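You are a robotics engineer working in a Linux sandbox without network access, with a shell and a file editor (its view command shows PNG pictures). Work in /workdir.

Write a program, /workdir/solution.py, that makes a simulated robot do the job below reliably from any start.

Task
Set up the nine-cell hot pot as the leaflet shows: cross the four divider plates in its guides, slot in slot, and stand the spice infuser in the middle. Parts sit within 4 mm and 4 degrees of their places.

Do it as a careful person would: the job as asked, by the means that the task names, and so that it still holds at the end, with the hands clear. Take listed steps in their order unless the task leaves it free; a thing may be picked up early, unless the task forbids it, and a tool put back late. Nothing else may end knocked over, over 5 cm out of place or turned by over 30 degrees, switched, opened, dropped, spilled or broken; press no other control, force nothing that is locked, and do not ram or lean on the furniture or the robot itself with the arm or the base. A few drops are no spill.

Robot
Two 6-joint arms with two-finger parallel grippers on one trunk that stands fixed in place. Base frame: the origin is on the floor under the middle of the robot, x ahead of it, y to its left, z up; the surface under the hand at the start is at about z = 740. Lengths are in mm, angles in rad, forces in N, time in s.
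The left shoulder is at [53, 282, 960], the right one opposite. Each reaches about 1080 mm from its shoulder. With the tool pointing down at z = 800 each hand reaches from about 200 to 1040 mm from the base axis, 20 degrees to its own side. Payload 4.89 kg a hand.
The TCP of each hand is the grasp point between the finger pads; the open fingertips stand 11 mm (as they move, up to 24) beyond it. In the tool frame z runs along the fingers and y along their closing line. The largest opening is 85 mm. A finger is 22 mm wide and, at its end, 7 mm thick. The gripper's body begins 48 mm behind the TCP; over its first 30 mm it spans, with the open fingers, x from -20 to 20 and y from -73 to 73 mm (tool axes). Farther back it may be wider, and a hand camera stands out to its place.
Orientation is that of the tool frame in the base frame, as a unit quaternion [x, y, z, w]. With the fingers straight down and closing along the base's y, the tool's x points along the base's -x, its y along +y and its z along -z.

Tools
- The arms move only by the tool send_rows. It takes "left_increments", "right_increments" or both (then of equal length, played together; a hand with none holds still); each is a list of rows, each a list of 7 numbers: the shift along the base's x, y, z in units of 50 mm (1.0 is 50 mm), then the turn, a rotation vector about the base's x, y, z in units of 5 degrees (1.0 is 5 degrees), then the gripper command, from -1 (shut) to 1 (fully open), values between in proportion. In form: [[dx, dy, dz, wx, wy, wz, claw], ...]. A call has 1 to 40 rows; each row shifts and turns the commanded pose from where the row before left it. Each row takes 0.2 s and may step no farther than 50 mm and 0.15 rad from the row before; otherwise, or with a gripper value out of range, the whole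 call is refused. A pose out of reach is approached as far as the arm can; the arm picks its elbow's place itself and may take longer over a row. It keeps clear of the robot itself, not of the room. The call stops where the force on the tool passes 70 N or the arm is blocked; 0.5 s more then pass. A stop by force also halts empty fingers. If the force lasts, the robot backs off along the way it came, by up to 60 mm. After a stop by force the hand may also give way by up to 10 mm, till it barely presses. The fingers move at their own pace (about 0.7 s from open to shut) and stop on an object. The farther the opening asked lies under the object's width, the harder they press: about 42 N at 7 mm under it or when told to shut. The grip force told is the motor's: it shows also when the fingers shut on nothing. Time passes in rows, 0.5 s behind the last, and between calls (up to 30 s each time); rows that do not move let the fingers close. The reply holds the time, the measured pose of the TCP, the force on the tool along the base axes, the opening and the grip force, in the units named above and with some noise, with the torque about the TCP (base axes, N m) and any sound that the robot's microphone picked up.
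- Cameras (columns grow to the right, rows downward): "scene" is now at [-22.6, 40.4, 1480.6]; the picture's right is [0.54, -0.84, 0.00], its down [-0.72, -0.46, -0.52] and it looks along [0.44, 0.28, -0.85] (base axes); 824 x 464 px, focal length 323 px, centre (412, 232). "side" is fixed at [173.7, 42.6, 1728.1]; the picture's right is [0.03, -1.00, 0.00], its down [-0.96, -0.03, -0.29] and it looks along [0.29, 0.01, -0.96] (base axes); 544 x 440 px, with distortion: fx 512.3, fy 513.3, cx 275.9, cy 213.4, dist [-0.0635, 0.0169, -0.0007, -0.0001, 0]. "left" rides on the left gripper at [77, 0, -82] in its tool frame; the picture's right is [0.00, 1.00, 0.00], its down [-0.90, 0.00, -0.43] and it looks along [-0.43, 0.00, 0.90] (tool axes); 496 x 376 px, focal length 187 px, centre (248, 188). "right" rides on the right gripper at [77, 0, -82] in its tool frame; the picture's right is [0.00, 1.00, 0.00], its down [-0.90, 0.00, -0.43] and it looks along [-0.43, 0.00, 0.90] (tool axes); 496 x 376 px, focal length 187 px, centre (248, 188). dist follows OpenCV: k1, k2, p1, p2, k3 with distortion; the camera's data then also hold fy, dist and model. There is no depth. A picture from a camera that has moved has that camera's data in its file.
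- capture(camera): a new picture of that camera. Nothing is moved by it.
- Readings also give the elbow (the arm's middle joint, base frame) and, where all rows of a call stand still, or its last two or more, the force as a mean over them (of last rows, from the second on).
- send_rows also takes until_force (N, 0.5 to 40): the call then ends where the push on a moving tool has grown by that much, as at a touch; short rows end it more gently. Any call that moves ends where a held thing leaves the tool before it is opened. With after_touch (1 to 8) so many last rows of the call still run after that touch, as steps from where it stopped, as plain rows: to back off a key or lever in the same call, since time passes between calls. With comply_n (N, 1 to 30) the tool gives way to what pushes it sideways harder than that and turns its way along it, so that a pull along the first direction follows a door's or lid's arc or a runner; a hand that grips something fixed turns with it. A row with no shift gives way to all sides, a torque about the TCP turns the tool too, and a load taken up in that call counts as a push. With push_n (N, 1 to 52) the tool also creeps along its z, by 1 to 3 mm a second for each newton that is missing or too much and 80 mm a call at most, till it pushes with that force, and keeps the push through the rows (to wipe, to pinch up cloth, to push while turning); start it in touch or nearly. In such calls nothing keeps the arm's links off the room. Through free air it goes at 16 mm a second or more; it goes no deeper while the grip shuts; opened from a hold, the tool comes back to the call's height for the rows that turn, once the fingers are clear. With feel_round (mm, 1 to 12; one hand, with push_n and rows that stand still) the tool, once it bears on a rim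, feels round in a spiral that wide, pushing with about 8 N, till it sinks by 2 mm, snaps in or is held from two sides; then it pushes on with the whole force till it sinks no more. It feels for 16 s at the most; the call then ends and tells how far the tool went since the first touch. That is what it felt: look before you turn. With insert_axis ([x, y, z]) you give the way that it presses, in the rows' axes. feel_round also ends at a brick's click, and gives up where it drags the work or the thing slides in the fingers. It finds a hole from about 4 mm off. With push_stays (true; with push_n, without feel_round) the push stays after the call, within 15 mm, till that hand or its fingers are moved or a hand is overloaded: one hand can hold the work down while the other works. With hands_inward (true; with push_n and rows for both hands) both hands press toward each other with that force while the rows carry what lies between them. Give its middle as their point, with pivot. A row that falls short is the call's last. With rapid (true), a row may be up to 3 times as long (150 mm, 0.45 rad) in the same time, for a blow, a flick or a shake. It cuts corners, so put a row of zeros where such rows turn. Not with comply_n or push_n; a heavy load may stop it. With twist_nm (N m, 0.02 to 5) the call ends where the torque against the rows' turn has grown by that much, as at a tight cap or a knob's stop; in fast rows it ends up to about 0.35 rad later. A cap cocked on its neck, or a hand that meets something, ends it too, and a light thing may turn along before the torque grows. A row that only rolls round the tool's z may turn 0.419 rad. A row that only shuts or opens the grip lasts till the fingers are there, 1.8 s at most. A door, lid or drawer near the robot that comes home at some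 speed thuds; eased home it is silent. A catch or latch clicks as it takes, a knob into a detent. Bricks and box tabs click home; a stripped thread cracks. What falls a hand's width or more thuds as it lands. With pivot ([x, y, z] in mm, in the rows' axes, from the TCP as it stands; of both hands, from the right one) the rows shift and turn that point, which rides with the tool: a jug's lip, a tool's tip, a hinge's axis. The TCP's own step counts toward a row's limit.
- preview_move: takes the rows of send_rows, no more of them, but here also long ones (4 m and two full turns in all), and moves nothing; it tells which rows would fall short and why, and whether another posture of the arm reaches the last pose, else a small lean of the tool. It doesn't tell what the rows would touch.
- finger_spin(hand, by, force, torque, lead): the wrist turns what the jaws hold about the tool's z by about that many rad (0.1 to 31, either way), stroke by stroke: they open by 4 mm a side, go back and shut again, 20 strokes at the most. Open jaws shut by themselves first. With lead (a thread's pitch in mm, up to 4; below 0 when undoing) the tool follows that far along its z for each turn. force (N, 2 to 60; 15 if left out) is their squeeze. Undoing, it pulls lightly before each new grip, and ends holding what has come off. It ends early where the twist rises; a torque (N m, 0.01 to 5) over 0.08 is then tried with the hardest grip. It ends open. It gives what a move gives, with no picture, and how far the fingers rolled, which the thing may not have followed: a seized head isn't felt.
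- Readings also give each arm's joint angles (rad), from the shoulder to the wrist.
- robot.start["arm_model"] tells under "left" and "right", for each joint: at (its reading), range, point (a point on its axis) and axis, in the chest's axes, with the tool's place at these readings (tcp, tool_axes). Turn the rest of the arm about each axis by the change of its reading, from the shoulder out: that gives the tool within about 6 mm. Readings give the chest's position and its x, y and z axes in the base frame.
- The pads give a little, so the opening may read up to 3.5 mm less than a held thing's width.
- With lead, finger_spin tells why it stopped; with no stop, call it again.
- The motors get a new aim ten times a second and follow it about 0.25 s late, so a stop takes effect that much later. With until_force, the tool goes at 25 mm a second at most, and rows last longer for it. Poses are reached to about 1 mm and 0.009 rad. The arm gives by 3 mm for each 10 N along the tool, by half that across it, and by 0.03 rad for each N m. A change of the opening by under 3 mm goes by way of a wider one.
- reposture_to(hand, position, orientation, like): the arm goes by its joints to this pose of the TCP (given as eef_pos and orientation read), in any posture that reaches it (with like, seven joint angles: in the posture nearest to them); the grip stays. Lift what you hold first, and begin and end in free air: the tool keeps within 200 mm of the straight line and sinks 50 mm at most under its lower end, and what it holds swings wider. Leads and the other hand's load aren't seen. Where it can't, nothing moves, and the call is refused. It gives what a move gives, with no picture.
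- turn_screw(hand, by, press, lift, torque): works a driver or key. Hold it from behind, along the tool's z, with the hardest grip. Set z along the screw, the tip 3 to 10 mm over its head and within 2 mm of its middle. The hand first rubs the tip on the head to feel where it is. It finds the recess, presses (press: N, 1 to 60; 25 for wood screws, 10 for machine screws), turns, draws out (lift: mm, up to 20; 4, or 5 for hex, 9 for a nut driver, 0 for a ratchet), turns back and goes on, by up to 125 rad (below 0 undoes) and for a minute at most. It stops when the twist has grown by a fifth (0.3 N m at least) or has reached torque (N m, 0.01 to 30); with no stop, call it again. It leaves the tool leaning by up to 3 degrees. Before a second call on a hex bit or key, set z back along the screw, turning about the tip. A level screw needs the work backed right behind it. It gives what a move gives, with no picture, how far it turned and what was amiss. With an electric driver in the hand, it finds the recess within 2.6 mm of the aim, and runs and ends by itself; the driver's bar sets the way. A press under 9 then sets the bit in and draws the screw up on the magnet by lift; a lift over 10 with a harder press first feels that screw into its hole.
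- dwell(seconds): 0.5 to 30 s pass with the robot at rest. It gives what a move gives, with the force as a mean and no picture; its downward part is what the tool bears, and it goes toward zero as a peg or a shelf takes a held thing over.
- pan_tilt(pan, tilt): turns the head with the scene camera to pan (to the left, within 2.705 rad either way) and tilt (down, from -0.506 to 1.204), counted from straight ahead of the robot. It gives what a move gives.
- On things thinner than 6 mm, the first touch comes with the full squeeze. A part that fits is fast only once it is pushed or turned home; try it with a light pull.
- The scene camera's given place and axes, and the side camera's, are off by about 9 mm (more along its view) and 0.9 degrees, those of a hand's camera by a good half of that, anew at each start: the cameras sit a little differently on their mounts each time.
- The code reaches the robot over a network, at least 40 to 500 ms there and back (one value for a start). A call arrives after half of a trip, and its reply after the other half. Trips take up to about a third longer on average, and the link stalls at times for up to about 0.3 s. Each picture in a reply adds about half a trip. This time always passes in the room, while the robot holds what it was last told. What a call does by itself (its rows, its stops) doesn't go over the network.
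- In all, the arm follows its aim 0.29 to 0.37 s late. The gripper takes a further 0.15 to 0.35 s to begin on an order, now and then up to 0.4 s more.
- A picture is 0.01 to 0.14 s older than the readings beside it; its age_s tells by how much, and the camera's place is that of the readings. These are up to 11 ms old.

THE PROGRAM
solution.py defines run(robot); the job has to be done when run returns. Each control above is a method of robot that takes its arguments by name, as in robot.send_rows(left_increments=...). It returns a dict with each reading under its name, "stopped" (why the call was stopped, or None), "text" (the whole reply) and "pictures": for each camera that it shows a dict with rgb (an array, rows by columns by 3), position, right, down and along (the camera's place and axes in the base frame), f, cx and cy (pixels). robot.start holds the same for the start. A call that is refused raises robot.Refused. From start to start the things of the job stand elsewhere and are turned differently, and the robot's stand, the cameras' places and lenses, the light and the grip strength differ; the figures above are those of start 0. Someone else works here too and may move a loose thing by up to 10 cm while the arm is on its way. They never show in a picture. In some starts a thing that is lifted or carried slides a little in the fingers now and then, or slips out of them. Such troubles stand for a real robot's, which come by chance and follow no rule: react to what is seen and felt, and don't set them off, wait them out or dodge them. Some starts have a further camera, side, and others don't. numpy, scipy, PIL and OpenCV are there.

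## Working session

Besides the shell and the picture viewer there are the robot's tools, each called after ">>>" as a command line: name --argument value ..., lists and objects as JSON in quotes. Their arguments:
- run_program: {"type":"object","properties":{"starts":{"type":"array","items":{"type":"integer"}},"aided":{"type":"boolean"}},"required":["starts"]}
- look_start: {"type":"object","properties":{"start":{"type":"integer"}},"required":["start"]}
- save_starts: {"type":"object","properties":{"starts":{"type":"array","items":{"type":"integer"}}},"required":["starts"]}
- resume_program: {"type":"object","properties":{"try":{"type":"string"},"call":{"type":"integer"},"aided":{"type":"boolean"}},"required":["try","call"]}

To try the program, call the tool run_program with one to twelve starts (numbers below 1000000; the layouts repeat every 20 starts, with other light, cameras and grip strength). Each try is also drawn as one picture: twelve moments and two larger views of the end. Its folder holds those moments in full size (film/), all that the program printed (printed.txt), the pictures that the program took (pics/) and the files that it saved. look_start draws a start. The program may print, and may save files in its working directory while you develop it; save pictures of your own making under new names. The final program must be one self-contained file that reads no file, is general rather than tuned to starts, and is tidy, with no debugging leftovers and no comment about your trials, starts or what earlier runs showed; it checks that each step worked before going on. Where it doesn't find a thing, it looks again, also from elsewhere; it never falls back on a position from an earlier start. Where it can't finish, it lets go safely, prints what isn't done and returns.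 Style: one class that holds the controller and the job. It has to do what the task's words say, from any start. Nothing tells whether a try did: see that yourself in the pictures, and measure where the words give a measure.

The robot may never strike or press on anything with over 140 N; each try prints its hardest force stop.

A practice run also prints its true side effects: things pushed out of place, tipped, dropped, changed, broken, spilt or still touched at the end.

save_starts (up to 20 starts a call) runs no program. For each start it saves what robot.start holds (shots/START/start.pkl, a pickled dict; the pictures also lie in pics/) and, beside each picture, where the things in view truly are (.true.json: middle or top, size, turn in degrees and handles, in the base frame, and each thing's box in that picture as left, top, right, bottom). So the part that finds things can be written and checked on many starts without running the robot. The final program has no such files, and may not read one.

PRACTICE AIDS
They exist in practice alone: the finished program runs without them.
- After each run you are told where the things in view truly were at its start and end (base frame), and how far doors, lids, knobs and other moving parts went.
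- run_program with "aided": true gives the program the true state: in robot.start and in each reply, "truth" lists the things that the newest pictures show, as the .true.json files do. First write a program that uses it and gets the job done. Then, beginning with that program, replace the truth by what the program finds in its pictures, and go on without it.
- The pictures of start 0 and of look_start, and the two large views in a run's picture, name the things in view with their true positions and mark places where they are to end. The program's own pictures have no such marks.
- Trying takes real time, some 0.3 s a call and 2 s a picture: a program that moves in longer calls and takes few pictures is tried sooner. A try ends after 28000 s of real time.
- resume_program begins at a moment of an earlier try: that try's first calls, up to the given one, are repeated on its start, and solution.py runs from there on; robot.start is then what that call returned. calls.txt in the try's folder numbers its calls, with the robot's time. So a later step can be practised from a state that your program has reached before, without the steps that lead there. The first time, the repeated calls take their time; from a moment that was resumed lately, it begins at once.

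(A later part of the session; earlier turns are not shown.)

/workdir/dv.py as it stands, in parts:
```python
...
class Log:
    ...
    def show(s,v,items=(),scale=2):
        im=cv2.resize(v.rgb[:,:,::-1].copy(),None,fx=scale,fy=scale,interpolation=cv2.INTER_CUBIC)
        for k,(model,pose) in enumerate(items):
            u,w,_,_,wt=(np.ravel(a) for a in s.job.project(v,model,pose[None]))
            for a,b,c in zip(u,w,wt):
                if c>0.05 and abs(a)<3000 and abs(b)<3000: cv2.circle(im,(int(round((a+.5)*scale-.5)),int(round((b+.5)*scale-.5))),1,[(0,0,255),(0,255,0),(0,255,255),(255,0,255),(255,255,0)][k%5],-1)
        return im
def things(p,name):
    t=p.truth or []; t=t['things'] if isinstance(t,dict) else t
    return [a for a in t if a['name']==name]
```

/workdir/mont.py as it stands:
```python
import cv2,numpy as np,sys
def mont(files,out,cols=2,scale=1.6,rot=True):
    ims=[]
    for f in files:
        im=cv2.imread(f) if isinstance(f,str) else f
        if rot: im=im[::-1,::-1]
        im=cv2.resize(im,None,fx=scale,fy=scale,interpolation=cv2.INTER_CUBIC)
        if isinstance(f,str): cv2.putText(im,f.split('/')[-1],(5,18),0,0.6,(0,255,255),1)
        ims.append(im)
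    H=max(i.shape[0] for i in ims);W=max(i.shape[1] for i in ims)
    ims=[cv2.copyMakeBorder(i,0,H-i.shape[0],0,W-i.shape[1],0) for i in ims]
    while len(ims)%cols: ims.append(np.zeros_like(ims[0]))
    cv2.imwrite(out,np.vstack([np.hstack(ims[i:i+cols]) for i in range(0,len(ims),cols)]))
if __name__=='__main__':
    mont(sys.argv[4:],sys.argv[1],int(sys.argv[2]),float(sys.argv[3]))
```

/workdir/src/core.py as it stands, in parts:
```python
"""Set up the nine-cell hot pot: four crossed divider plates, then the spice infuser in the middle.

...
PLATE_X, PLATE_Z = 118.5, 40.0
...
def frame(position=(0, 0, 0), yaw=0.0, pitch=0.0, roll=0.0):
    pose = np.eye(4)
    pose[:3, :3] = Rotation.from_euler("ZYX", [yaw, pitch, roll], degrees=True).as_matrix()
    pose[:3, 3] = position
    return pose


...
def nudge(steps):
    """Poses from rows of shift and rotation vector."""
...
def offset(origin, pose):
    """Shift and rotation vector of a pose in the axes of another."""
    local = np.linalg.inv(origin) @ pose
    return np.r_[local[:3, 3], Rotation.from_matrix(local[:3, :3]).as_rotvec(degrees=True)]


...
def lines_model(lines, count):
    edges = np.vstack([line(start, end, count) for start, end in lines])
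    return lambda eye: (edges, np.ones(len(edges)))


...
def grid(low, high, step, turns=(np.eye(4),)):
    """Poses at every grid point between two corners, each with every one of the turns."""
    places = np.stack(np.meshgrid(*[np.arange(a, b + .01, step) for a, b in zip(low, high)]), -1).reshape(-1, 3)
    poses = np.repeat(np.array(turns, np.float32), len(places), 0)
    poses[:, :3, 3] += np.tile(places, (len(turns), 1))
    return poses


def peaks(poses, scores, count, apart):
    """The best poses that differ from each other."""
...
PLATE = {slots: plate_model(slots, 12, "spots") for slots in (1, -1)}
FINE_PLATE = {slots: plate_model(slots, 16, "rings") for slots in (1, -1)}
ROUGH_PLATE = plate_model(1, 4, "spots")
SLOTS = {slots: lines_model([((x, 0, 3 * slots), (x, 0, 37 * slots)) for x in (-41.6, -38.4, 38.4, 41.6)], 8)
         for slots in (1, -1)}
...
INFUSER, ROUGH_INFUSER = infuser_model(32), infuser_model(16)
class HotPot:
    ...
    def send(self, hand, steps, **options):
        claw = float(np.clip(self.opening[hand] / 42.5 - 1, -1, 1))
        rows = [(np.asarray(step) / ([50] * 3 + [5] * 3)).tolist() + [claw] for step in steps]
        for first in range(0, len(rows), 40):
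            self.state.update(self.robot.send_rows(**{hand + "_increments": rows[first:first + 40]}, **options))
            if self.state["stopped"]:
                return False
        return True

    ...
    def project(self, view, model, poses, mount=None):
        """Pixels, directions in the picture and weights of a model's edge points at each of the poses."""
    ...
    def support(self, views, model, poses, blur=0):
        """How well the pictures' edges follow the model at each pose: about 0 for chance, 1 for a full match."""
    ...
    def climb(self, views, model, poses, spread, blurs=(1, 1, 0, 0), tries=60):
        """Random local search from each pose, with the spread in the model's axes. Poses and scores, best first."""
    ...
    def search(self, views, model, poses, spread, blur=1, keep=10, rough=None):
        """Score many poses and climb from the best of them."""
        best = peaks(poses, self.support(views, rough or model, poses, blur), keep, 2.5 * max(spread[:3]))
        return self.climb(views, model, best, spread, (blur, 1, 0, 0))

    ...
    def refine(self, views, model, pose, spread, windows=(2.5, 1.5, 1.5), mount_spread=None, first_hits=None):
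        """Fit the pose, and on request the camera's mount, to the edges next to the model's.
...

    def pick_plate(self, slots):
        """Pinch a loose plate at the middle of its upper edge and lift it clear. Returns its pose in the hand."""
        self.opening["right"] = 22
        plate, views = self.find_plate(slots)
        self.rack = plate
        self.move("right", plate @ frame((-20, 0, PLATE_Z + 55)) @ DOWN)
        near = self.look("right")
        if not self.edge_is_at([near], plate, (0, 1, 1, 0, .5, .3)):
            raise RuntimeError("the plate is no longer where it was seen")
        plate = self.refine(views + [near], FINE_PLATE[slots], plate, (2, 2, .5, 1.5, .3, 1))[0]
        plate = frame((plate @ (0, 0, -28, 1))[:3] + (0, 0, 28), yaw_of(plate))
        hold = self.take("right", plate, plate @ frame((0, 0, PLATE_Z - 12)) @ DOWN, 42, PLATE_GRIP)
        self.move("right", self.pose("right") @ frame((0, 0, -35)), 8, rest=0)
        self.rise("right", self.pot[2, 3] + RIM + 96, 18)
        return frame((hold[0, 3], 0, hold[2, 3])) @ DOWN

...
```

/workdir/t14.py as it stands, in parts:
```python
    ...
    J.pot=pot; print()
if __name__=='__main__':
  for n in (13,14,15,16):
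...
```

View /workdir/tmp/a.png

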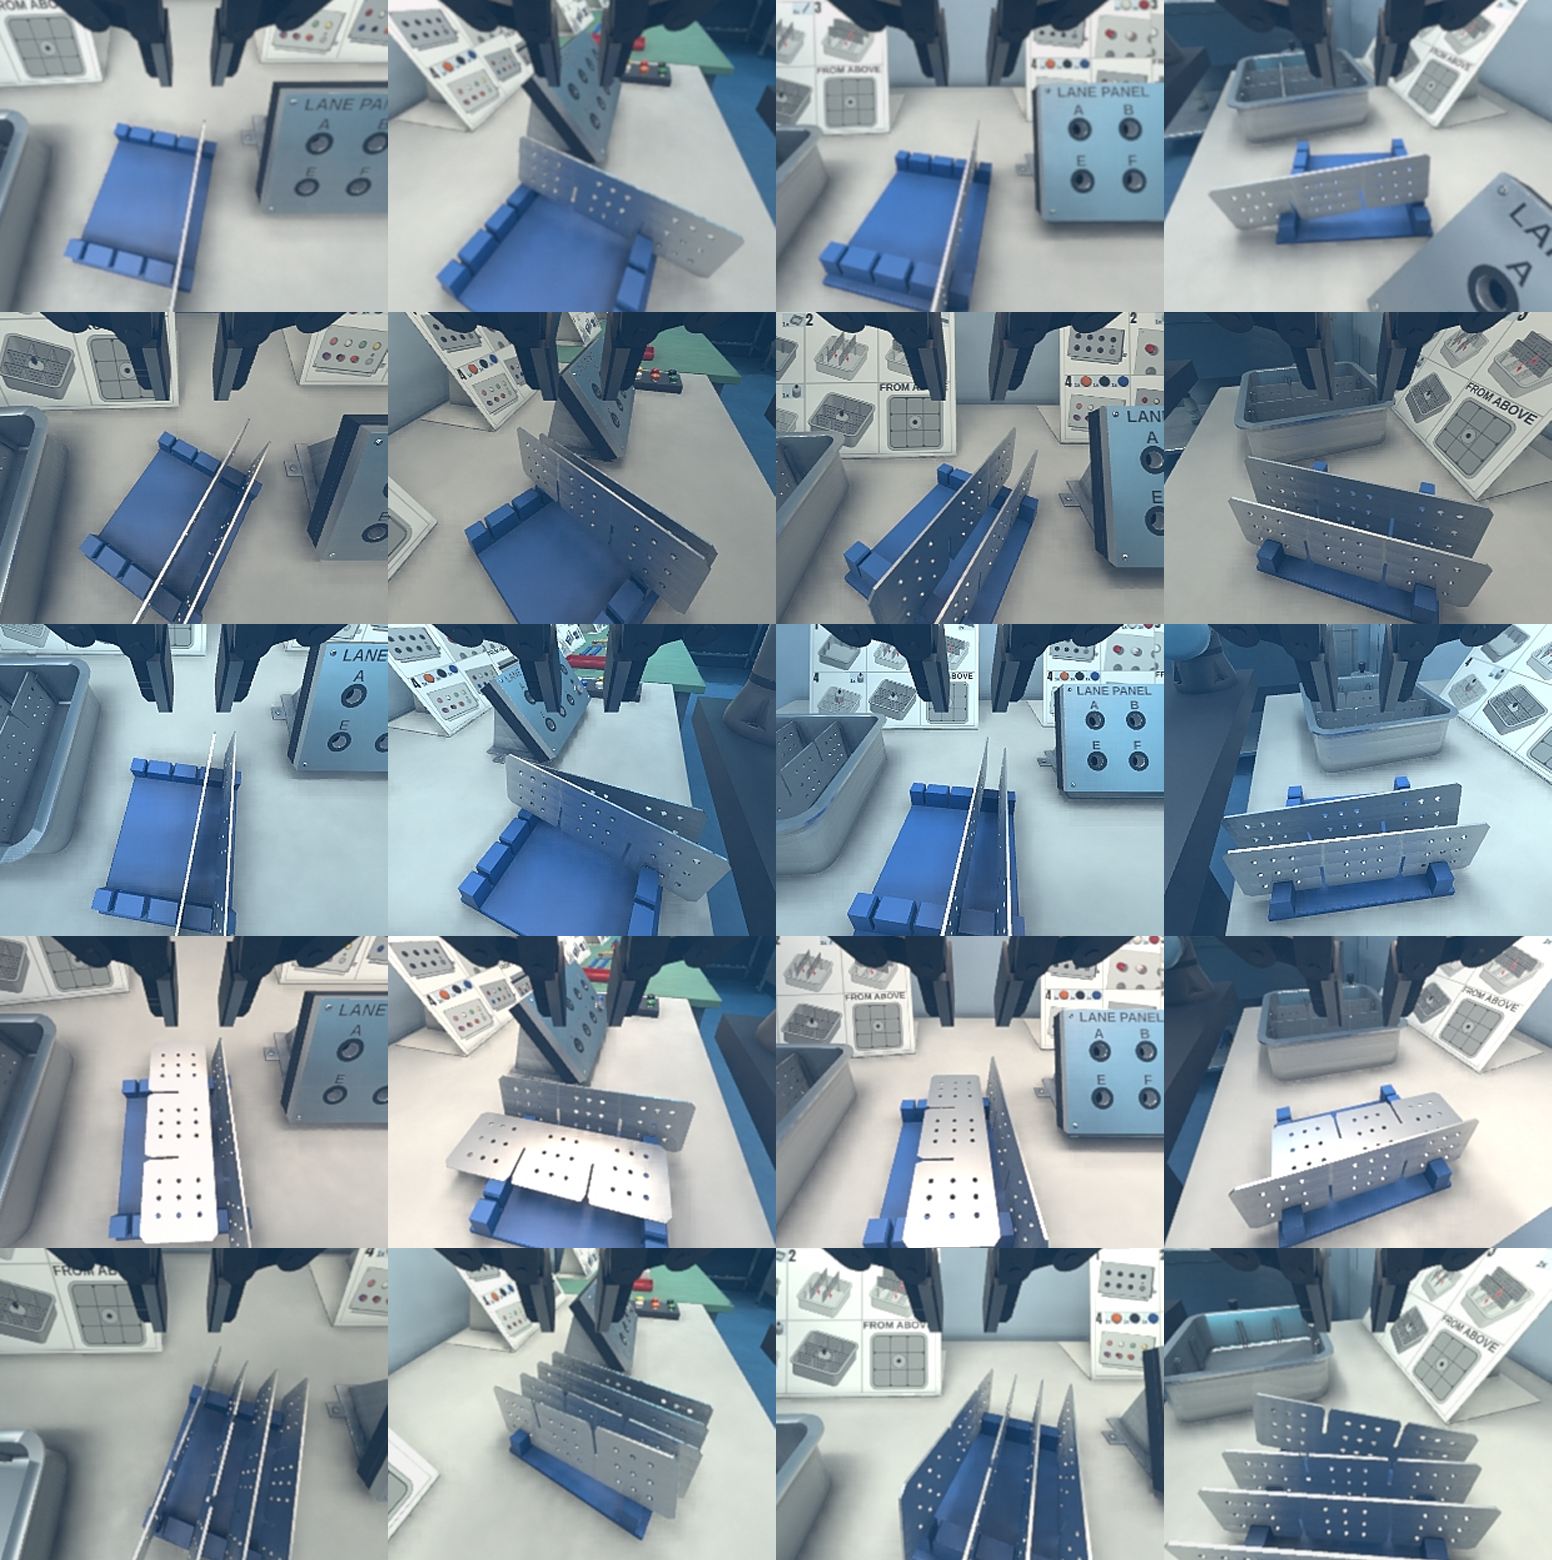

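```bash
cd /workdir && cat > t21.py <<'E'
from dv import *
from itertools import combinations
EDGE=lines_model([((-50,0,0),(50,0,0))],12)
def straight_edges(self, views, centre):
    sets=[]
    for view in views:
        grey=np.clip(view.image.mean(2),0,255).astype(np.uint8)
        ends=cv2.createLineSegmentDetector(cv2.LSD_REFINE_STD,1.0,.6,1.0).detect(grey)[0].reshape(-1,2,2)
        middle=ends.mean(1).astype(int)
        ends=ends[(np.linalg.norm(ends[:,0]-ends[:,1],axis=1)>18)&view.clear[middle[:,1],middle[:,0]]]
        eye=view.pose@nudge(self.mount[view.camera])
        rays=np.dstack([(ends-view.centre)/view.focal,np.ones(ends.shape[:2])])@eye[:3,:3].T
        sets.append((eye[:3,3],rays))
    found=[]
    for (eye,rays),(other,across) in combinations(sets,2):
        normals=np.cross(across[:,0],across[:,1])
        depth=normals@(other-eye)/(rays@normals.T)
        found.append(np.swapaxes(eye+depth[...,None]*rays[:,:,None],1,2).reshape(-1,2,3))
    ends=np.vstack(found)
    run=ends[:,1]-ends[:,0]; length=np.linalg.norm(run,axis=1)
    run*=np.sign(run[:,:1])/length[:,None]
    keep=(np.abs(ends-centre)<(280,280,70)).all((1,2))&(length>35)&(length<250)&(np.abs(run[:,2])<.6)
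    run=run[keep]
    poses=np.tile(np.eye(4),(len(run),1,1))
    poses[:,:3,3]=ends[keep].mean(1)
    poses[:,:3,:3]=Rotation.from_euler('ZY',np.c_[np.arctan2(run[:,1],run[:,0]),-np.arcsin(run[:,2])]).as_matrix()
    return poses
def locate(self,views,centre,K=80):
    t0=time.time()
    lines=straight_edges(self,views,np.r_[centre[:2],805])
    n=len(lines)
    lines=peaks(lines,self.support(views,EDGE,lines,0),K,6)
    around=np.array([frame((x,0,0),roll=r)@frame((0,0,-PLATE_Z)) for x in range(-96,97,6) for r in range(0,360,6)])
    poses=(lines[:,None]@around).reshape(-1,4,4)
    poses=peaks(poses,self.support(views,ROUGH_PLATE,poses,1),150,7)
    poses=np.array([p@frame(roll=180*(p[2,2]<0)) for p in poses])
    t1=time.time()
    poses=self.climb(views,ROUGH_PLATE,poses,(2.5,1.5,1,1.5,.7,.7),(1,0),20)[0]
    out=[]
    for slots in (1,-1):
        ps,scores=self.climb(views,PLATE[slots],poses[:50],(2,1,.7,1,.4,.4),(0,0),20)
        seen=[]
        for pose,sc in zip(ps,scores):
            if sc>.25 and all(abs(offset(o,pose)[1])>12 for o in seen):
                seen.append(pose)
                plate,share=self.refine(views,FINE_PLATE[slots],pose,(2,2,2,2,1,1))
                a,b=(self.support(views,SLOTS[w],plate[None])[0] for w in (slots,-slots))
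                if a>b: out.append((slots,plate,share,a,b,self.support(views,PLATE[slots],plate[None])[0]))
    return out,n,t1-t0,time.time()-t1
def report(J,views,p,centre):
    out,n,ta,tb=locate(J,views,centre)
    T=things(p,'divider plate'); C=np.array([t['centre'] for t in T])
    print(' lines',n,'%.1f %.1f s'%(ta,tb),'loose',[(t['centre'][2],t['tilt']) for t in T if t['centre'][2]!=784])
    for slots,plate,share,a,b,sc in sorted(out,key=lambda o:-o[5])[:5]:
        d=np.linalg.norm(C-plate[:3,3],axis=1); k=d.argmin()
        print('   %+d'%slots,np.r_[plate[:3,3],Rotation.from_matrix(plate[:3,:3]).as_euler('ZYX',degrees=True)].round(0),'share %.2f slots %.2f/%.2f score %.2f  err %.1f tilt %d'%(share,a,b,sc,d[k],T[k]['tilt']))
if __name__=='__main__':
  for s in (1,6,8,9,11):
    L=Log(f'013_start{s}'); J=L.job
    ps=[p for p in L.pics if p.cam=='right' and p.tag.endswith('pick_plate') ][-4:]
    views=[L.view(p) for p in ps]
    c=views[0].pose[:3,3]
    print(s)
    report(J,views[:2],ps[0],c); report(J,views,ps[0],c)
E
python t21.py
```

```text
1
 lines 130 2.4 0.2 s loose [(801.0, 171)]
   -1 [ 452. -168.  802.  -11.   -9.    4.] share 0.59 slots 0.54/0.09 score 0.68  err 1.2 tilt 171
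   -1 [ 462. -185.  783.  -13.   -5.    8.] share 0.26 slots 0.14/0.11 score 0.33  err 26.6 tilt 171
   +1 [ 445. -179.  784.  -14.   -5.    7.] share 0.30 slots 0.04/-0.16 score 0.24  err 21.8 tilt 171
 lines 1059 3.8 0.4 s loose [(801.0, 171)]
   -1 [ 452. -168.  802.  -11.   -9.    3.] share 0.60 slots 0.55/0.28 score 0.78  err 0.7 tilt 171
6
 lines 304 2.1 0.2 s loose [(816.0, 180), (792.0, 178)]
   -1 [ 505. -124.  817.  -31.   -0.    0.] share 0.75 slots 0.73/0.37 score 0.63  err 1.4 tilt 180
   +1 [ 476. -144.  854.  -32.    1.   -5.] share 0.30 slots 0.27/0.09 score 0.27  err 51.6 tilt 180
   +1 [ 529. -172.  769.  -31.   -1.   11.] share 0.35 slots 0.07/0.00 score 0.23  err 50.9 tilt 178
 lines 2109 3.7 0.4 s loose [(816.0, 180), (792.0, 178)]
   -1 [ 505. -124.  817.  -31.   -0.    0.] share 0.74 slots 0.61/0.19 score 0.74  err 1.1 tilt 180
   -1 [ 489. -151.  793.  -31.   -0.    2.] share 0.57 slots 0.55/0.07 score 0.37  err 1.2 tilt 178
8
 lines 155 2.2 0.3 s loose [(804.0, 171), (792.0, 178)]
   -1 [ 322. -125.  805.  -12.   -9.    1.] share 0.77 slots 0.91/0.24 score 0.56  err 0.7 tilt 171
   -1 [ 409. -404.  765.  -80.   26.   22.] share 0.37 slots 1.09/0.92 score 0.28  err 258.1 tilt 178
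   -1 [ 333. -158.  793.   -6.   -0.    2.] share 0.33 slots 0.29/-0.08 score 0.27  err 1.7 tilt 178
 lines 1555 4.0 0.6 s loose [(804.0, 171), (792.0, 178)]
   -1 [ 322. -125.  805.  -12.   -9.    1.] share 0.69 slots 0.52/0.26 score 0.58  err 0.7 tilt 171
   -1 [ 332. -159.  793.   -8.    0.    2.] share 0.58 slots 0.53/0.19 score 0.42  err 1.4 tilt 178
   +1 [ 417. -376.  754.  -90.    0.   26.] share 0.36 slots 0.64/0.53 score 0.24  err 236.2 tilt 178
9
 lines 123 2.3 0.2 s loose [(777.0, 90), (792.0, 176)]
   -1 [ 420. -122.  779.    1.    0.   90.] share 0.82 slots 1.12/-0.09 score 0.99  err 1.7 tilt 90
   -1 [ 397. -179.  793.    3.    0.    3.] share 0.66 slots 0.51/0.25 score 0.67  err 1.4 tilt 176
   -1 [ 421. -123.  769.    2.   -8.   88.] share 0.38 slots 0.98/-0.07 score 0.45  err 8.1 tilt 90
 lines 1259 3.9 0.5 s loose [(777.0, 90), (792.0, 176)]
   -1 [ 419. -122.  779.    1.    0.   90.] share 0.81 slots 1.08/-0.03 score 0.98  err 1.7 tilt 90
   -1 [ 397. -178.  793.    3.    0.    4.] share 0.67 slots 0.63/0.17 score 0.76  err 1.4 tilt 176
   +1 [ 419. -136.  765.    1.   -0.  -49.] share 0.30 slots 0.36/-0.01 score 0.33  err 18.7 tilt 90
11
 lines 386 2.7 0.5 s loose [(804.0, 9), (792.0, 2), (792.0, 178), (792.0, 178)]
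   +1 [ 534. -100.  807.  -22.    9.   -1.] share 0.60 slots 0.88/0.11 score 0.50  err 2.6 tilt 9
   -1 [ 501. -170.  795.  -19.    0.    2.] share 0.45 slots -0.14/-0.19 score 0.36  err 3.2 tilt 178
   -1 [ 495. -190.  831.  -19.    1.  -41.] share 0.36 slots 0.09/0.01 score 0.30  err 41.3 tilt 178
   -1 [ 489. -204.  790.  -18.    1.    5.] share 0.37 slots -0.05/-0.17 score 0.29  err 2.6 tilt 178
   -1 [ 505. -158.  831.  -19.    1.  -35.] share 0.36 slots 0.15/0.03 score 0.28  err 40.6 tilt 178
 lines 3279 4.3 0.5 s loose [(804.0, 9), (792.0, 2), (792.0, 178), (792.0, 178)]
   +1 [ 534. -100.  806.  -21.    8.   -0.] share 0.62 slots 0.71/0.07 score 0.67  err 2.1 tilt 9
   +1 [ 500. -171.  792.  -19.   -0.    0.] share 0.39 slots 0.22/0.20 score 0.47  err 2.0 tilt 178
   +1 [ 512. -135.  793.  -19.   -0.    3.] share 0.57 slots 0.53/0.18 score 0.38  err 1.0 tilt 2
   -1 [ 489. -203.  791.  -19.   -1.    2.] share 0.41 slots 0.15/-0.07 score 0.36  err 0.9 tilt 178
```

```bash
cd /workdir && cat > t22.py <<'E'
from t21 import *
import sys
from multiprocessing import Pool
def one(run):
    L=Log(run); J=L.job; ps=[p for p in L.pics if p.tag.endswith('find_plate')]; txt=[]
    for a,b in zip(ps[::2],ps[1::2]):
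        J.mount={k:v.copy() for k,v in a.mount.items()}
        views=[L.view(a),L.view(b)]
        T=[t for t in things(a,'divider plate') if t['centre'][2]!=784]
        if not T: continue
        want=1 if any(t['tilt']<90 for t in T) else -1
        out=locate(J,views,views[0].pose[:3,3])[0]
        T=things(a,'divider plate');C=np.array([t['centre'] for t in T]); good=[];bad=[]
        for slots,plate,share,x,y,sc in out:
            d=np.linalg.norm(C-plate[:3,3],axis=1); k=d.argmin()
            ok=d[k]<4 and (T[k]['tilt']<90)==(slots>0)
            if ok and slots==want and T[k]['centre'][2]!=784: good.append((sc,share,x-y,d[k]))
            if not ok and share>.42 and x>y+.1: bad.append((sc,share,x-y,d[k]))
        txt.append(('%.2f,%.2f,%.2f,%.1f'%max(good) if good else 'MISS')+(' BAD(%.2f,%.2f,%.2f,%.0f)'%max(bad) if bad else ''))
    return run+' '+' | '.join(txt)
if __name__=='__main__':
    cv2.setNumThreads(1)
    with Pool(2) as P:
        for t in P.imap(one,[r[5:] for r in sorted(glob.glob('runs/009*')+glob.glob('runs/012*'))]): print(t,flush=True)
E
OMP_NUM_THREADS=1 OPENBLAS_NUM_THREADS=1 python t22.py
```

```text
009_start1 0.43,0.51,0.72,0.9 | 0.60,0.57,0.69,2.1 | 0.54,0.52,0.47,2.0 | 0.56,0.57,0.44,1.5 | 0.64,0.53,0.69,0.7 | 0.54,0.52,0.68,1.8 | 0.64,0.53,0.19,1.6
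009_start10 0.53,0.72,0.77,0.8 | 0.56,0.64,0.67,2.1 BAD(0.34,0.43,0.19,40) | 0.56,0.64,0.16,1.1 | 0.66,0.67,0.45,1.0
009_start12 0.40,0.58,0.84,0.6 | 0.69,0.76,0.77,2.1 | 0.54,0.72,0.65,2.1 | 0.64,0.69,0.32,1.3 BAD(0.24,0.44,0.33,71)
009_start16 0.64,0.68,0.52,1.4 BAD(0.27,0.44,0.12,31) | 0.71,0.68,0.77,2.2 BAD(0.29,0.44,0.12,43) | 0.57,0.58,0.61,3.6 BAD(0.25,0.54,0.54,275) | MISS BAD(0.43,0.47,0.36,80)
009_start17 0.54,0.65,0.91,1.7 | 0.50,0.58,0.58,2.6 BAD(0.40,0.45,0.15,41) | 0.61,0.58,0.30,1.5 | 0.48,0.50,0.18,3.4 | 0.72,0.66,0.42,0.9
009_start18 0.49,0.71,0.75,0.7 | 0.57,0.63,0.72,1.4 BAD(0.38,0.48,0.23,40) | 0.64,0.70,0.56,2.2 | 0.70,0.70,0.48,1.2
009_start19 0.52,0.58,0.59,1.5 | 0.56,0.58,0.59,1.7 | 0.54,0.58,0.47,1.5 | 0.65,0.62,0.30,1.2
009_start20 0.54,0.73,0.88,1.2 BAD(0.39,0.58,0.18,21) | 0.62,0.59,0.69,2.8 | 0.57,0.62,0.67,3.7 | 0.62,0.66,0.52,1.1
009_start21 MISS BAD(0.41,0.55,0.65,5) | 0.66,0.61,0.68,2.1 | 0.59,0.63,0.58,1.4 | 0.56,0.60,0.51,1.5 | 0.73,0.60,0.73,1.0 | 0.57,0.58,0.33,3.2 | 0.65,0.61,0.34,0.9
009_start22 0.52,0.73,0.76,1.4 BAD(0.24,0.49,0.17,317) | 0.54,0.70,0.66,0.8 BAD(0.39,0.47,0.22,42) | 0.53,0.73,0.37,1.2 BAD(0.32,0.45,0.16,25) | 0.69,0.70,0.54,1.3
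009_start5 0.56,0.62,0.60,1.4 BAD(0.36,0.47,0.14,8) | 0.74,0.70,0.74,2.1 | 0.58,0.69,0.61,1.7 BAD(0.20,0.46,0.56,304) | 0.65,0.71,0.43,1.0
009_start9 0.59,0.64,0.67,1.4 BAD(0.36,0.49,0.44,34) | 0.50,0.61,0.53,2.3 | 0.49,0.60,0.32,2.3 | 0.68,0.69,0.54,1.0
012_start23 0.51,0.49,0.56,3.8 BAD(0.40,0.44,0.11,5) | 0.58,0.64,0.52,2.3 BAD(0.39,0.48,0.15,41) | 0.50,0.64,0.37,1.9 | 0.69,0.72,0.65,1.2
012_start24 0.47,0.72,0.52,0.7 BAD(0.39,0.43,0.49,4) | 0.52,0.63,0.71,1.9 BAD(0.30,0.43,0.27,35) | 0.57,0.69,0.42,2.4 BAD(0.23,0.42,0.15,38) | 0.65,0.68,0.37,1.1
012_start25 0.59,0.63,0.66,0.8 BAD(0.35,0.44,0.11,6) | 0.61,0.63,0.59,2.1 BAD(0.37,0.43,0.21,39) | 0.60,0.63,0.44,1.7 | 0.64,0.69,0.48,1.6
012_start26 0.54,0.75,0.62,1.2 BAD(0.31,0.45,0.17,2) | 0.65,0.72,0.62,2.0 | 0.62,0.73,0.61,1.9 | 0.66,0.70,0.43,1.2
012_start27 0.49,0.58,0.68,1.6 | 0.62,0.55,0.66,2.2 | 0.57,0.52,0.50,2.3 | 0.61,0.55,0.41,1.3
012_start28 0.36,0.60,0.89,1.8 BAD(0.35,0.46,0.35,5) | 0.67,0.69,0.66,2.0 | 0.64,0.68,0.61,1.6 | 0.63,0.65,0.24,0.9
012_start29 0.62,0.58,0.62,2.8 BAD(0.33,0.47,0.68,5) | 0.71,0.60,0.75,2.8 | 0.53,0.52,0.51,2.7 | 0.56,0.49,0.20,2.4
012_start30 0.47,0.70,0.88,1.5 | 0.63,0.65,0.79,1.8 | 0.50,0.66,0.51,2.8 | 0.62,0.64,0.24,1.5
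012_start31 0.37,0.51,0.47,2.3 | 0.57,0.55,0.62,3.0 | 0.53,0.54,0.48,3.1 | 0.63,0.54,0.33,1.3
012_start32 0.53,0.50,0.99,1.3 | 0.69,0.71,0.70,2.3 BAD(0.28,0.46,0.40,34) | 0.63,0.70,0.67,2.5 | 0.63,0.70,0.31,1.7
012_start33 0.42,0.72,0.86,1.2 BAD(0.46,0.45,0.12,5) | 0.71,0.73,0.81,1.9 BAD(0.38,0.42,0.20,36) | 0.64,0.71,0.71,1.8 | 0.66,0.70,0.43,0.9
012_start34 0.50,0.55,0.62,1.6 BAD(0.33,0.43,0.20,38) | 0.71,0.69,0.71,2.4 | 0.62,0.69,0.61,2.2 | 0.64,0.68,0.37,1.9
```

```bash
cd /workdir && cat > t23.py <<'E'
from t21 import *
from multiprocessing import Pool
def one(run):
    L=Log(run); J=L.job; txt=[]
    ps=[p for p in L.pics if p.cam=='right' and p.tag.endswith('pick_plate') ][-4:]
    V=[L.view(p) for p in ps]; a=ps[0]
    for sub in ((0,1),(0,1,2),(0,1,2,3)):
        views=[V[k] for k in sub]
        T=[t for t in things(a,'divider plate') if t['centre'][2]!=784]
        want=1 if any(t['tilt']<80 for t in T) else -1
        out=locate(J,views,views[0].pose[:3,3])[0]
        T=things(a,'divider plate');C=np.array([t['centre'] for t in T]); good=[];bad=[]
        for slots,plate,share,x,y,sc in out:
            d=np.linalg.norm(C-plate[:3,3],axis=1); k=d.argmin()
            ok=d[k]<4 and (T[k]['tilt']<90)==(slots>0)
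            if ok and slots==want and T[k]['centre'][2]!=784: good.append((sc,share,x-y,*(plate[:3,3]-C[k])))
            if not ok and share>.42 and x>y+.1: bad.append((sc,share,x-y,d[k]))
        txt.append(('%.2f,%.2f,%.2f (%.0f %.0f %.0f)'%max(good) if good else 'MISS')+(' BAD(%.2f,%.2f,%.2f,%.0f)'%max(bad) if bad else ''))
    return run+' '+' | '.join(txt)
if __name__=='__main__':
    cv2.setNumThreads(1)
    with Pool(2) as P:
        for t in P.imap(one,[r[5:] for r in sorted(glob.glob('runs/013*'))]): print(t,flush=True)
E
OMP_NUM_THREADS=1 OPENBLAS_NUM_THREADS=1 python t23.py
```

```text
013_start0 0.75,0.68,0.56 (0 -0 -0) | 0.71,0.70,0.26 (0 -0 0) | 0.76,0.74,0.34 (0 -0 1)
013_start1 0.68,0.59,0.46 (-0 -0 1) | 0.61,0.53,0.28 (-0 -1 0) | 0.78,0.60,0.32 (-0 -0 1)
013_start10 0.62,0.62,0.37 (0 -0 -0) | 0.58,0.65,0.12 (1 -0 0) | 0.61,0.61,0.07 (1 0 1)
013_start11 0.50,0.60,0.76 (-0 0 3) | 0.55,0.62,0.48 (-0 -1 2) BAD(0.37,0.45,0.21,3) | 0.67,0.61,0.64 (-0 -0 2)
013_start2 0.67,0.66,0.47 (0 0 1) | 0.57,0.62,0.17 (0 0 2) | 0.71,0.73,0.30 (0 0 1)
013_start3 0.61,0.58,0.45 (-1 0 1) | 0.65,0.60,0.36 (-1 0 0) | 0.69,0.60,0.59 (-1 0 0)
013_start4 0.56,0.64,0.75 (0 1 1) | 0.58,0.59,0.42 (0 1 1) | 0.52,0.48,0.67 (1 2 2)
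013_start5 0.54,0.72,0.79 (-1 -0 1) | 0.52,0.73,0.53 (-1 -0 1) | 0.60,0.66,0.37 (-1 -0 1)
013_start6 0.63,0.75,0.36 (0 -1 1) | 0.69,0.77,0.37 (0 -1 1) | 0.74,0.74,0.42 (0 -0 1)
013_start7 MISS BAD(0.46,0.49,0.35,5) | 0.56,0.68,0.36 (-0 -0 1) | 0.61,0.64,0.64 (-0 -0 1)
013_start8 0.56,0.77,0.67 (0 -0 1) | 0.52,0.77,0.29 (0 -0 0) BAD(0.49,0.51,0.77,8) | 0.60,0.70,0.25 (0 -0 0)
013_start9 0.99,0.82,1.21 (1 -0 2) | 1.00,0.83,1.06 (0 -0 2) BAD(1.01,0.85,1.08,2) | 0.98,0.81,1.10 (0 -0 2)
```

```bash
cd /workdir && cp src/core.py src/core_v1.txt && sed -n 422,452p src/core.py && cat > t24.py <<'E'
from dv import *
def lying(self,views,centre,reach=200,step=6):
    centre=np.r_[centre[:2],773]
    poses=grid(centre-(reach,reach,0),centre+(reach,reach,0),step,[frame(yaw=a,pitch=90) for a in range(0,360,15)])
    found,scores=self.search(views,INFUSER,poses,(1,3,3,5,1,0),2,30,ROUGH_INFUSER)
    return self.refine(views,INFUSER,found[0],(1,3,3,4,1,0))[0],scores[0]
for s in range(11):
    L=Log(f'013_start{s}'); J=L.job; J.pot=L.pics[-1].pot
    ps=[p for p in L.pics if p.cam=='left'][-3:]; V=[L.view(p) for p in ps]
    t=things(ps[0],'spice infuser'); c=V[0].pose[:3,3]
    print(s,[(a['centre'],a['tilt']) for a in t])
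    for sub in ((0,),(0,1),(0,2)):
        views=[V[k] for k in sub]; t0=time.time()
        p,sc=lying(J,views,c)
        cc=np.r_[c[:2],794]; up=J.search(views,INFUSER,grid(cc-(200,200,0),cc+(200,200,0),4),(2,2,0,0,0,0),rough=ROUGH_INFUSER)
        print('    ',sub,p[:3,3].round(0),'%.2f'%sc,'| up',up[0][0][:2,3].round(0),'%.2f'%up[1][0],'%.0fs'%(time.time()-t0))
E
python t24.py
```

```text
                return view
        raise RuntimeError("the pot was not found")

    def calibrate(self, views, pot_spread, mount_spread):
        """Fit the pot in each view by itself, then one pot and one camera mount to all those edges."""
        self.mount[views[0].camera] = np.zeros(6)
        poses = self.pot @ grid((-36, -36, -8), (36, 36, 8), 4, [frame(yaw=yaw) for yaw in (-2, 0, 2)])
        hits = []
        for view in views:
            pose = self.search([view], POT, poses, (2, 2, 2, .5, .5, .7))[0][0]
            hits.append(self.edge_hits(view, POT, self.refine([view], POT, pose, (10, 10, 10, 1, 1, 2))[0], 1.5))
        return self.refine(views, POT, self.pot, pot_spread, (12, 6, 4, 2, 1.5, 1.5), mount_spread, hits)

    def calibrate_hand(self, hand):
        self.opening[hand] = 10
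        views = []
        for yaw, lean, distance in ((90, 15, 350), (90, 0, 200), (0, 0, 200), (-90, 0, 200), (-90, 15, 350)):
            self.move(hand, sight(self.pot[:3, 3] + (0, 0, RIM), yaw, lean, distance))
            views.append(self.look(hand))
        pot, share = self.calibrate(views, (20, 20, .7, 0, 0, 5), (6, 6, 6, .6, .6, .6))
        if share < .68:
            raise RuntimeError(f"the {hand} camera's views of the pot do not agree")
        self.pot = pot

    def survey(self):
        """Find the pot and learn how each camera sits on its mount."""
        self.park("left")
        self.park("right")
        scene = self.spot_pot()
        self.calibrate_hand("right")
        self.calibrate([scene], np.zeros(6), (8, 8, 8, .8, .8, .8))
0 [([325.0, 381.0, 792.0], 0)]
     (0,) [432. 180. 774.] 0.61 | up [325. 382.] 0.94 1s
     (0, 1) [258. 200. 772.] 0.42 | up [325. 382.] 0.95 2s
     (0, 2) [410. 495. 774.] 0.43 | up [325. 382.] 0.94 2s
1 [([762.0, 1093.0, 33.0], 89)]
     (0,) [392. 171. 772.] 0.76 | up [379. 198.] 0.37 1s
     (0, 1) [363. 180. 770.] 0.52 | up [589. 221.] 0.28 1s
     (0, 2) [392. 173. 774.] 0.65 | up [379. 198.] 0.29 1s
2 [([439.0, 363.0, 792.0], 0)]
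     (0,) [319. 220. 774.] 0.47 | up [438. 364.] 0.97 1s
     (0, 1) [333. 260. 772.] 0.38 | up [438. 364.] 0.94 1s
     (0, 2) [378. 173. 772.] 0.49 | up [438. 364.] 0.87 1s
3 [([840.0, 117.0, 33.0], 89)]
     (0,) [647. 596. 774.] 0.57 | up [584. 302.] 0.40 1s
     (0, 1) [635. 595. 774.] 0.37 | up [574. 310.] 0.27 1s
     (0, 2) [564. 333. 771.] 0.38 | up [584. 302.] 0.24 1s
4 [([608.0, 340.0, 773.0], 89)]
     (0,) [610. 339. 772.] 0.70 | up [591. 335.] 0.36 1s
     (0, 1) [607. 339. 776.] 0.69 | up [573. 187.] 0.30 1s
     (0, 2) [610. 339. 773.] 0.74 | up [586. 350.] 0.26 1s
5 [([555.0, 426.0, 32.0], 89)]
     (0,) [198. 213. 775.] 0.57 | up [453. 368.] 0.39 1s
     (0, 1) [523. 391. 773.] 0.45 | up [528. 150.] 0.23 1s
     (0, 2) [510. 391. 774.] 0.44 | up [207. 200.] 0.23 1s
6 [([534.0, 771.0, 33.0], 89)]
     (0,) [666. 494. 773.] 0.53 | up [553. 300.] 0.28 1s
     (0, 1) [643. 258. 772.] 0.42 | up [628. 248.] 0.27 1s
     (0, 2) [656. 539. 772.] 0.32 | up [671. 294.] 0.23 1s
7 [([452.0, 372.0, 773.0], 89)]
     (0,) [335. 131. 775.] 0.55 | up [318. 171.] 0.36 1s
     (0, 1) [450. 374. 774.] 0.54 | up [420. 366.] 0.28 1s
     (0, 2) [449. 373. 775.] 0.55 | up [420. 367.] 0.27 1s
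8 [([610.0, 336.0, 773.0], 89)]
     (0,) [608. 337. 776.] 0.72 | up [649. 161.] 0.32 1s
     (0, 1) [610. 337. 773.] 0.73 | up [573. 345.] 0.27 1s
     (0, 2) [610. 337. 773.] 0.67 | up [590. 357.] 0.24 1s
9 [([301.0, 332.0, 773.0], 89)]
     (0,) [314. 350. 773.] 0.45 | up [327. 346.] 0.37 1s
     (0, 1) [569. 243. 772.] 0.41 | up [551. 235.] 0.28 1s
     (0, 2) [302. 333. 774.] 0.61 | up [318. 345.] 0.26 1s
10 [([468.0, 336.0, 773.0], 89)]
     (0,) [467. 336. 774.] 0.63 | up [452. 357.] 0.40 1s
     (0, 1) [460. 339. 772.] 0.55 | up [451. 357.] 0.24 1s
     (0, 2) [468. 336. 773.] 0.60 | up [451. 357.] 0.24 1s
```

```bash
cd /workdir && cat > t25.py <<'E'
from dv import *
exec(open('t24.py').read().split('for s in')[0])
ims=[]
for s in (4,7,9,10):
    L=Log(f'013_start{s}'); J=L.job; J.pot=L.pics[-1].pot
    ps=[p for p in L.pics if p.cam=='left'][-3:]; V=[L.view(p) for p in ps]
    t=things(ps[0],'spice infuser'); c=np.array(t[0]['centre'])
    p,sc=lying(J,V,c,6,3)
    for v in V:
        im=L.show(v,[(INFUSER,p)],5)
        u,w=[int(np.mean(a)*5) for a in J.project(v,INFUSER,p[None])[:2]]
        im=cv2.copyMakeBorder(im,400,400,400,400,0)
        ims.append(im[w+400-200:w+400+200,u+400-260:u+400+260])
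mont(ims,'tmp/a.png',3,.9)
E
python t25.py
```

```text
(no output)
```

View /workdir/tmp/a.png

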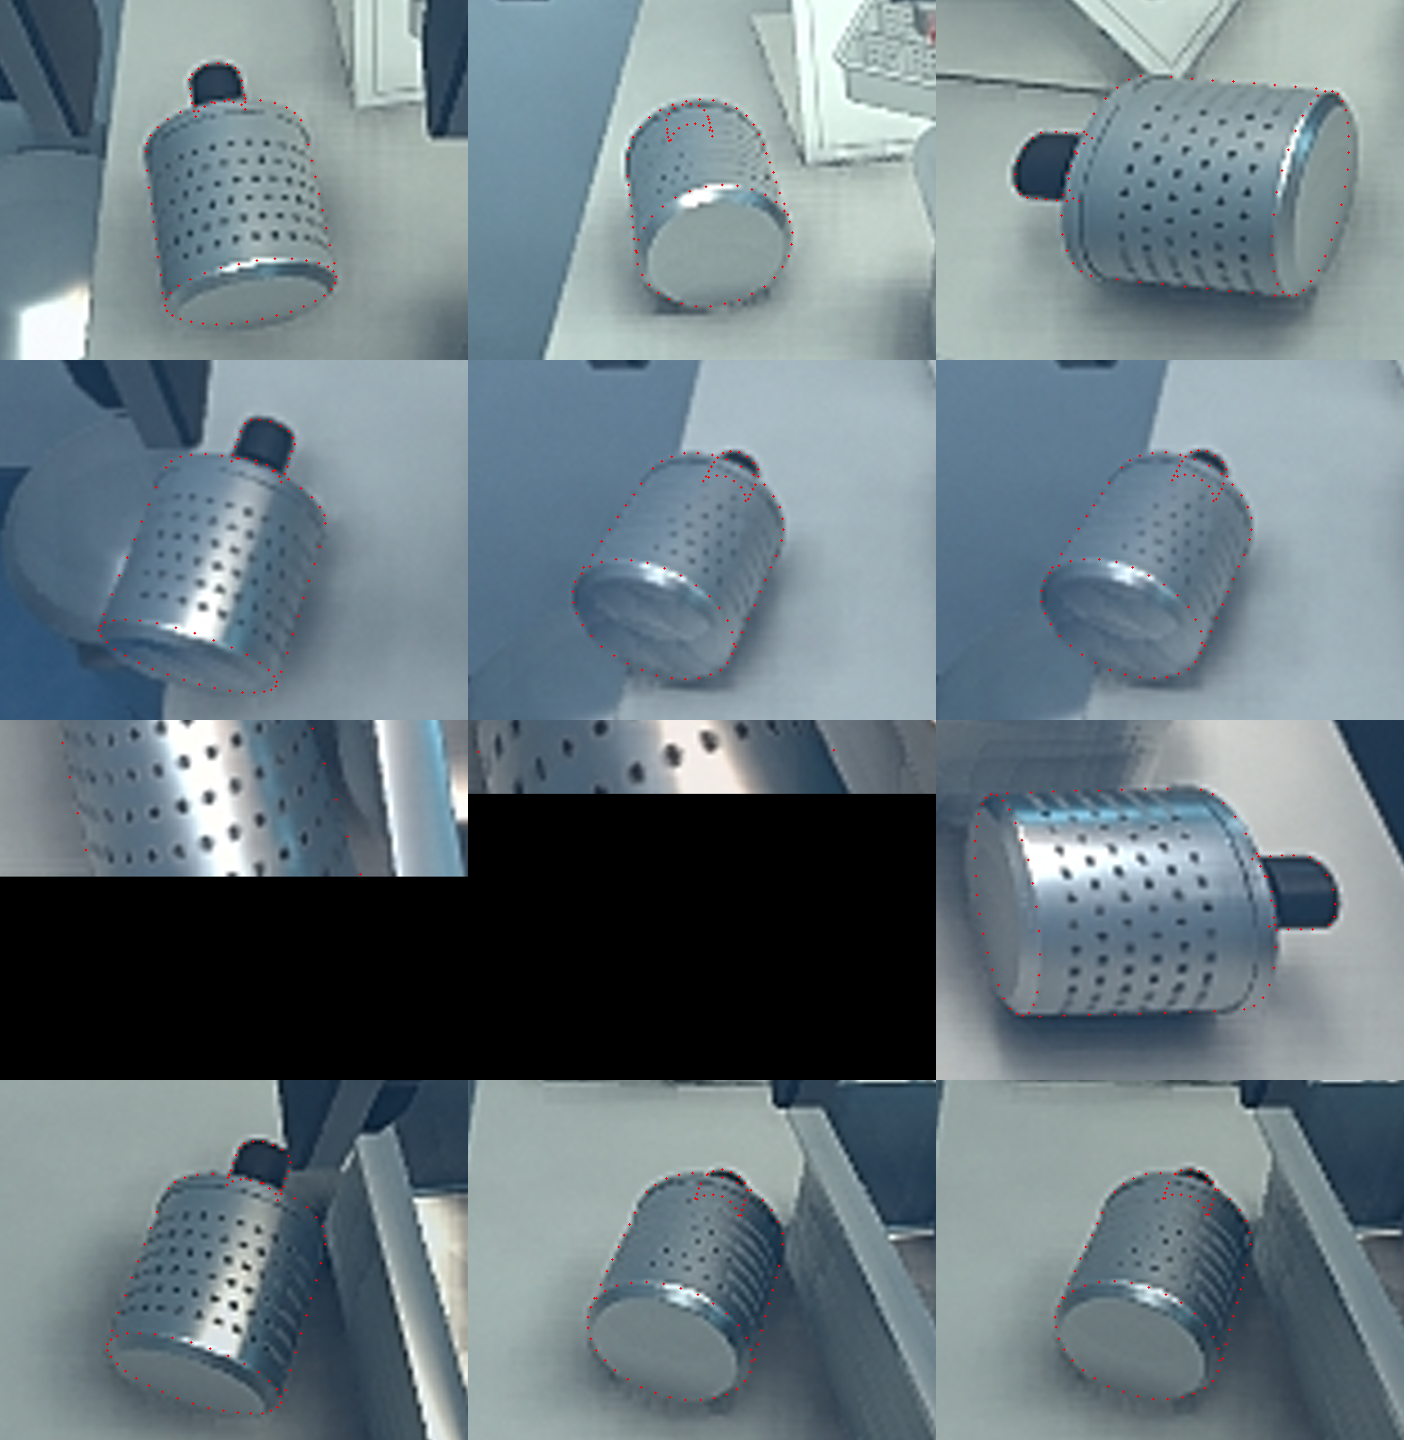

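```bash
cd /workdir && python - <<'E'
from dv import *
for s in (7,10,4):
    L=Log(f'013_start{s}'); ps=[p for p in L.pics if p.cam=='left'][-3:]
    for p in ps[1:]:
        r=L.calls[p.n-2]['reply']; print(s,r['t'],r['left_eef_pos'],r['left_joint angles'],r['stopped'],len(L.calls[p.n-2]['kw']['left_increments']))
    print(r['text'][:420].split('left_eef')[0])
import collections
c=collections.Counter()
for run in glob.glob('runs/012*'):
    L=Log(run[5:])
    for k in L.calls:
        if k['name']=='send_rows':
            t=k['reply']['text'].split('\nt:')[0]
            import re
            c[re.sub(r'[\d.]+','#',t)[:170]+' @'+'/'.join(k['stack'][-2:-1]) if 'short' in t or 'reach' in t or 'clear' in t else re.sub(r'[\d.]+','#',t)[:70]]+=1
for k,v in c.most_common(12): print(v,k)
E
```

```text
7 301.0 [286.5, 314.1, 973.4] [-0.269, -1.178, 0.0, 2.681, 1.937, 1.452, -0.244] None 10
7 303.2 [286.5, 314.1, 973.3] [-0.269, -1.175, 0.0, 2.679, 1.936, 1.454, -0.244] None 16
t: 303.2

10 340.5 [314.7, 382.4, 973.0] [-0.761, -1.199, 0.0, 2.644, 1.752, 1.283, -0.719] None 10
10 341.8 [314.6, 382.3, 973.2] [-0.759, -1.197, 0.0, 2.642, 1.751, 1.283, -0.719] None 17
t: 341.8

4 189.8 [404.9, 320.5, 971.1] [-0.169, -0.572, 0.0, 2.693, 2.723, 1.478, -0.147] None 10
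4 194.8 [457.8, 379.0, 975.8] [-0.592, -0.239, 0.0, 2.265, 1.824, 1.042, -1.951] None 16
t: 194.8

3055 t: #
left_eef_pos: [#, #, #]
left_orientation: [#, #, -#, #]
left_ft_f
108 t: #
left_eef_pos: [#, #, #]
left_orientation: [#, #, #, #]
left_ft_fo
81 t: #
left_eef_pos: [#, #, #]
left_orientation: [-#, #, #, #]
left_ft_f
70 t: #
left_eef_pos: [#, #, #]
left_orientation: [#, #, #, -#]
left_ft_f
43 t: #
left_eef_pos: [#, #, #]
left_orientation: [#, #, -#, -#]
left_ft_
43 t: #
left_eef_pos: [#, #, #]
left_orientation: [-#, #, #, -#]
left_ft_
22 t: #
left_eef_pos: [#, #, #]
left_orientation: [-#, #, -#, -#]
left_ft
20 t: #
left_eef_pos: [#, #, #]
left_orientation: [-#, #, -#, #]
left_ft_
5 t: #
left_eef_pos: [#, #, #]
left_orientation: [#, -#, -#, -#]
left_ft
3 t: #
left_eef_pos: [#, #, #]
left_orientation: [#, -#, -#, #]
left_ft_
1 t: #
left_eef_pos: [#, #, #]
left_orientation: [#, #, -#, #]
left_ft_force: [-#, -#, -#]
left_wrist_torque: [#, #, -#]
left_finger_gap: #
left_finger_force: #
left_joint  @calibrate_hand
1 t: #
left_eef_pos: [#, #, #]
left_orientation: [#, #, #, -#]
left_ft_force: [-#, -#, -#]
left_wrist_torque: [#, -#, #]
left_finger_gap: #
left_finger_force: #
left_joint  @calibrate_hand
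```

```bash
cd /workdir && python - <<'E'
from dv import *
L=Log('013_start7'); ps=[p for p in L.pics if p.cam=='left'][-3:]
for p in ps[1:]:
    r=L.calls[p.n-2]['reply']; print({k:v for k,v in r.items() if not k.startswith(('left','right','chest','truth','text','head'))}); print(r['text'].split('right_elbow')[-1][:700])
for run in sorted(glob.glob('runs/012*')+glob.glob('runs/009*')):
    L=Log(run[5:])
    for i,k in enumerate(L.calls):
        if k['name']=='send_rows' and ('short' in k['reply']['text'] or 'reach' in k['reply']['text']): print(run,i+1,k['stack'][-2:],k['reply']['text'].split('\n')[-1][:200])
print(L.start['arm_model']['left'])
E
```

```text
{'stopped': None, 't': 301.0, 'pictures': {}}
: [4.1, -422.2, 1383.9]
left joints allow a turn about the tool's z of: [2.793, -3.316]
chest position: [-0.1, -0.1, 960.1]
chest axes: [[1.0, 0.0001, -0.0001], [-0.0001, 1.0, 0.0], [0.0001, 0.0, 1.0]]
head pan, tilt: [0.202, 0.998]
{'stopped': None, 't': 303.2, 'pictures': {}}
: [4.1, -422.2, 1383.9]
left joints allow a turn about the tool's z of: [2.793, -3.316]
chest position: [-0.1, -0.1, 960.1]
chest axes: [[1.0, 0.0, 0.0], [0.0, 1.0, 0.0], [0.0, 0.0, 1.0]]
head pan, tilt: [0.202, 0.998]
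runs/012_start23 14 ['calibrate_hand', 'move'] head pan, tilt: [0.201, 0.998]
runs/012_start33 13 ['calibrate_hand', 'move'] head pan, tilt: [0.199, 0.998]
{'at': [-0.01134, -0.16493, 0.0, 1.88618, 1.72124, 1.5708, -0.01134], 'range': [[-2.96706, 2.96706], [-1.65806, 1.95477], [0.0, 0.0], [0.03491, 2.86234], [-1.15192, 4.76475], [-2.96706, 2.96706], [-3.05433, 3.05433]], 'point': [[60.0, 420.0, 0.0], [61.6, 282.0, 0.0], [61.6, 282.0, 0.0], [-9.7, 412.2, 419.2], [377.8, 416.6, 360.5], [379.3, 289.6, 360.5], [479.3, 290.7, 260.5]], 'axis': [[0.0, 0.0, -1.0], [-0.0113, 0.9999, 0.0], [0.0, 0.0, 0.0], [-0.0113, 0.9999, 0.0], [0.0113, -0.9999, 0.0], [0.9999, 0.0113, 0.0001], [-0.0001, 0.0, 1.0]], 'slides': [False, False, False, False, False, False, False], 'tcp': [479.3, 290.7, 118.4], 'tool_axes': [[-1.0, 0.0, -0.0001], [0.0, 1.0, 0.0], [0.0001, 0.0, -1.0]]}
```

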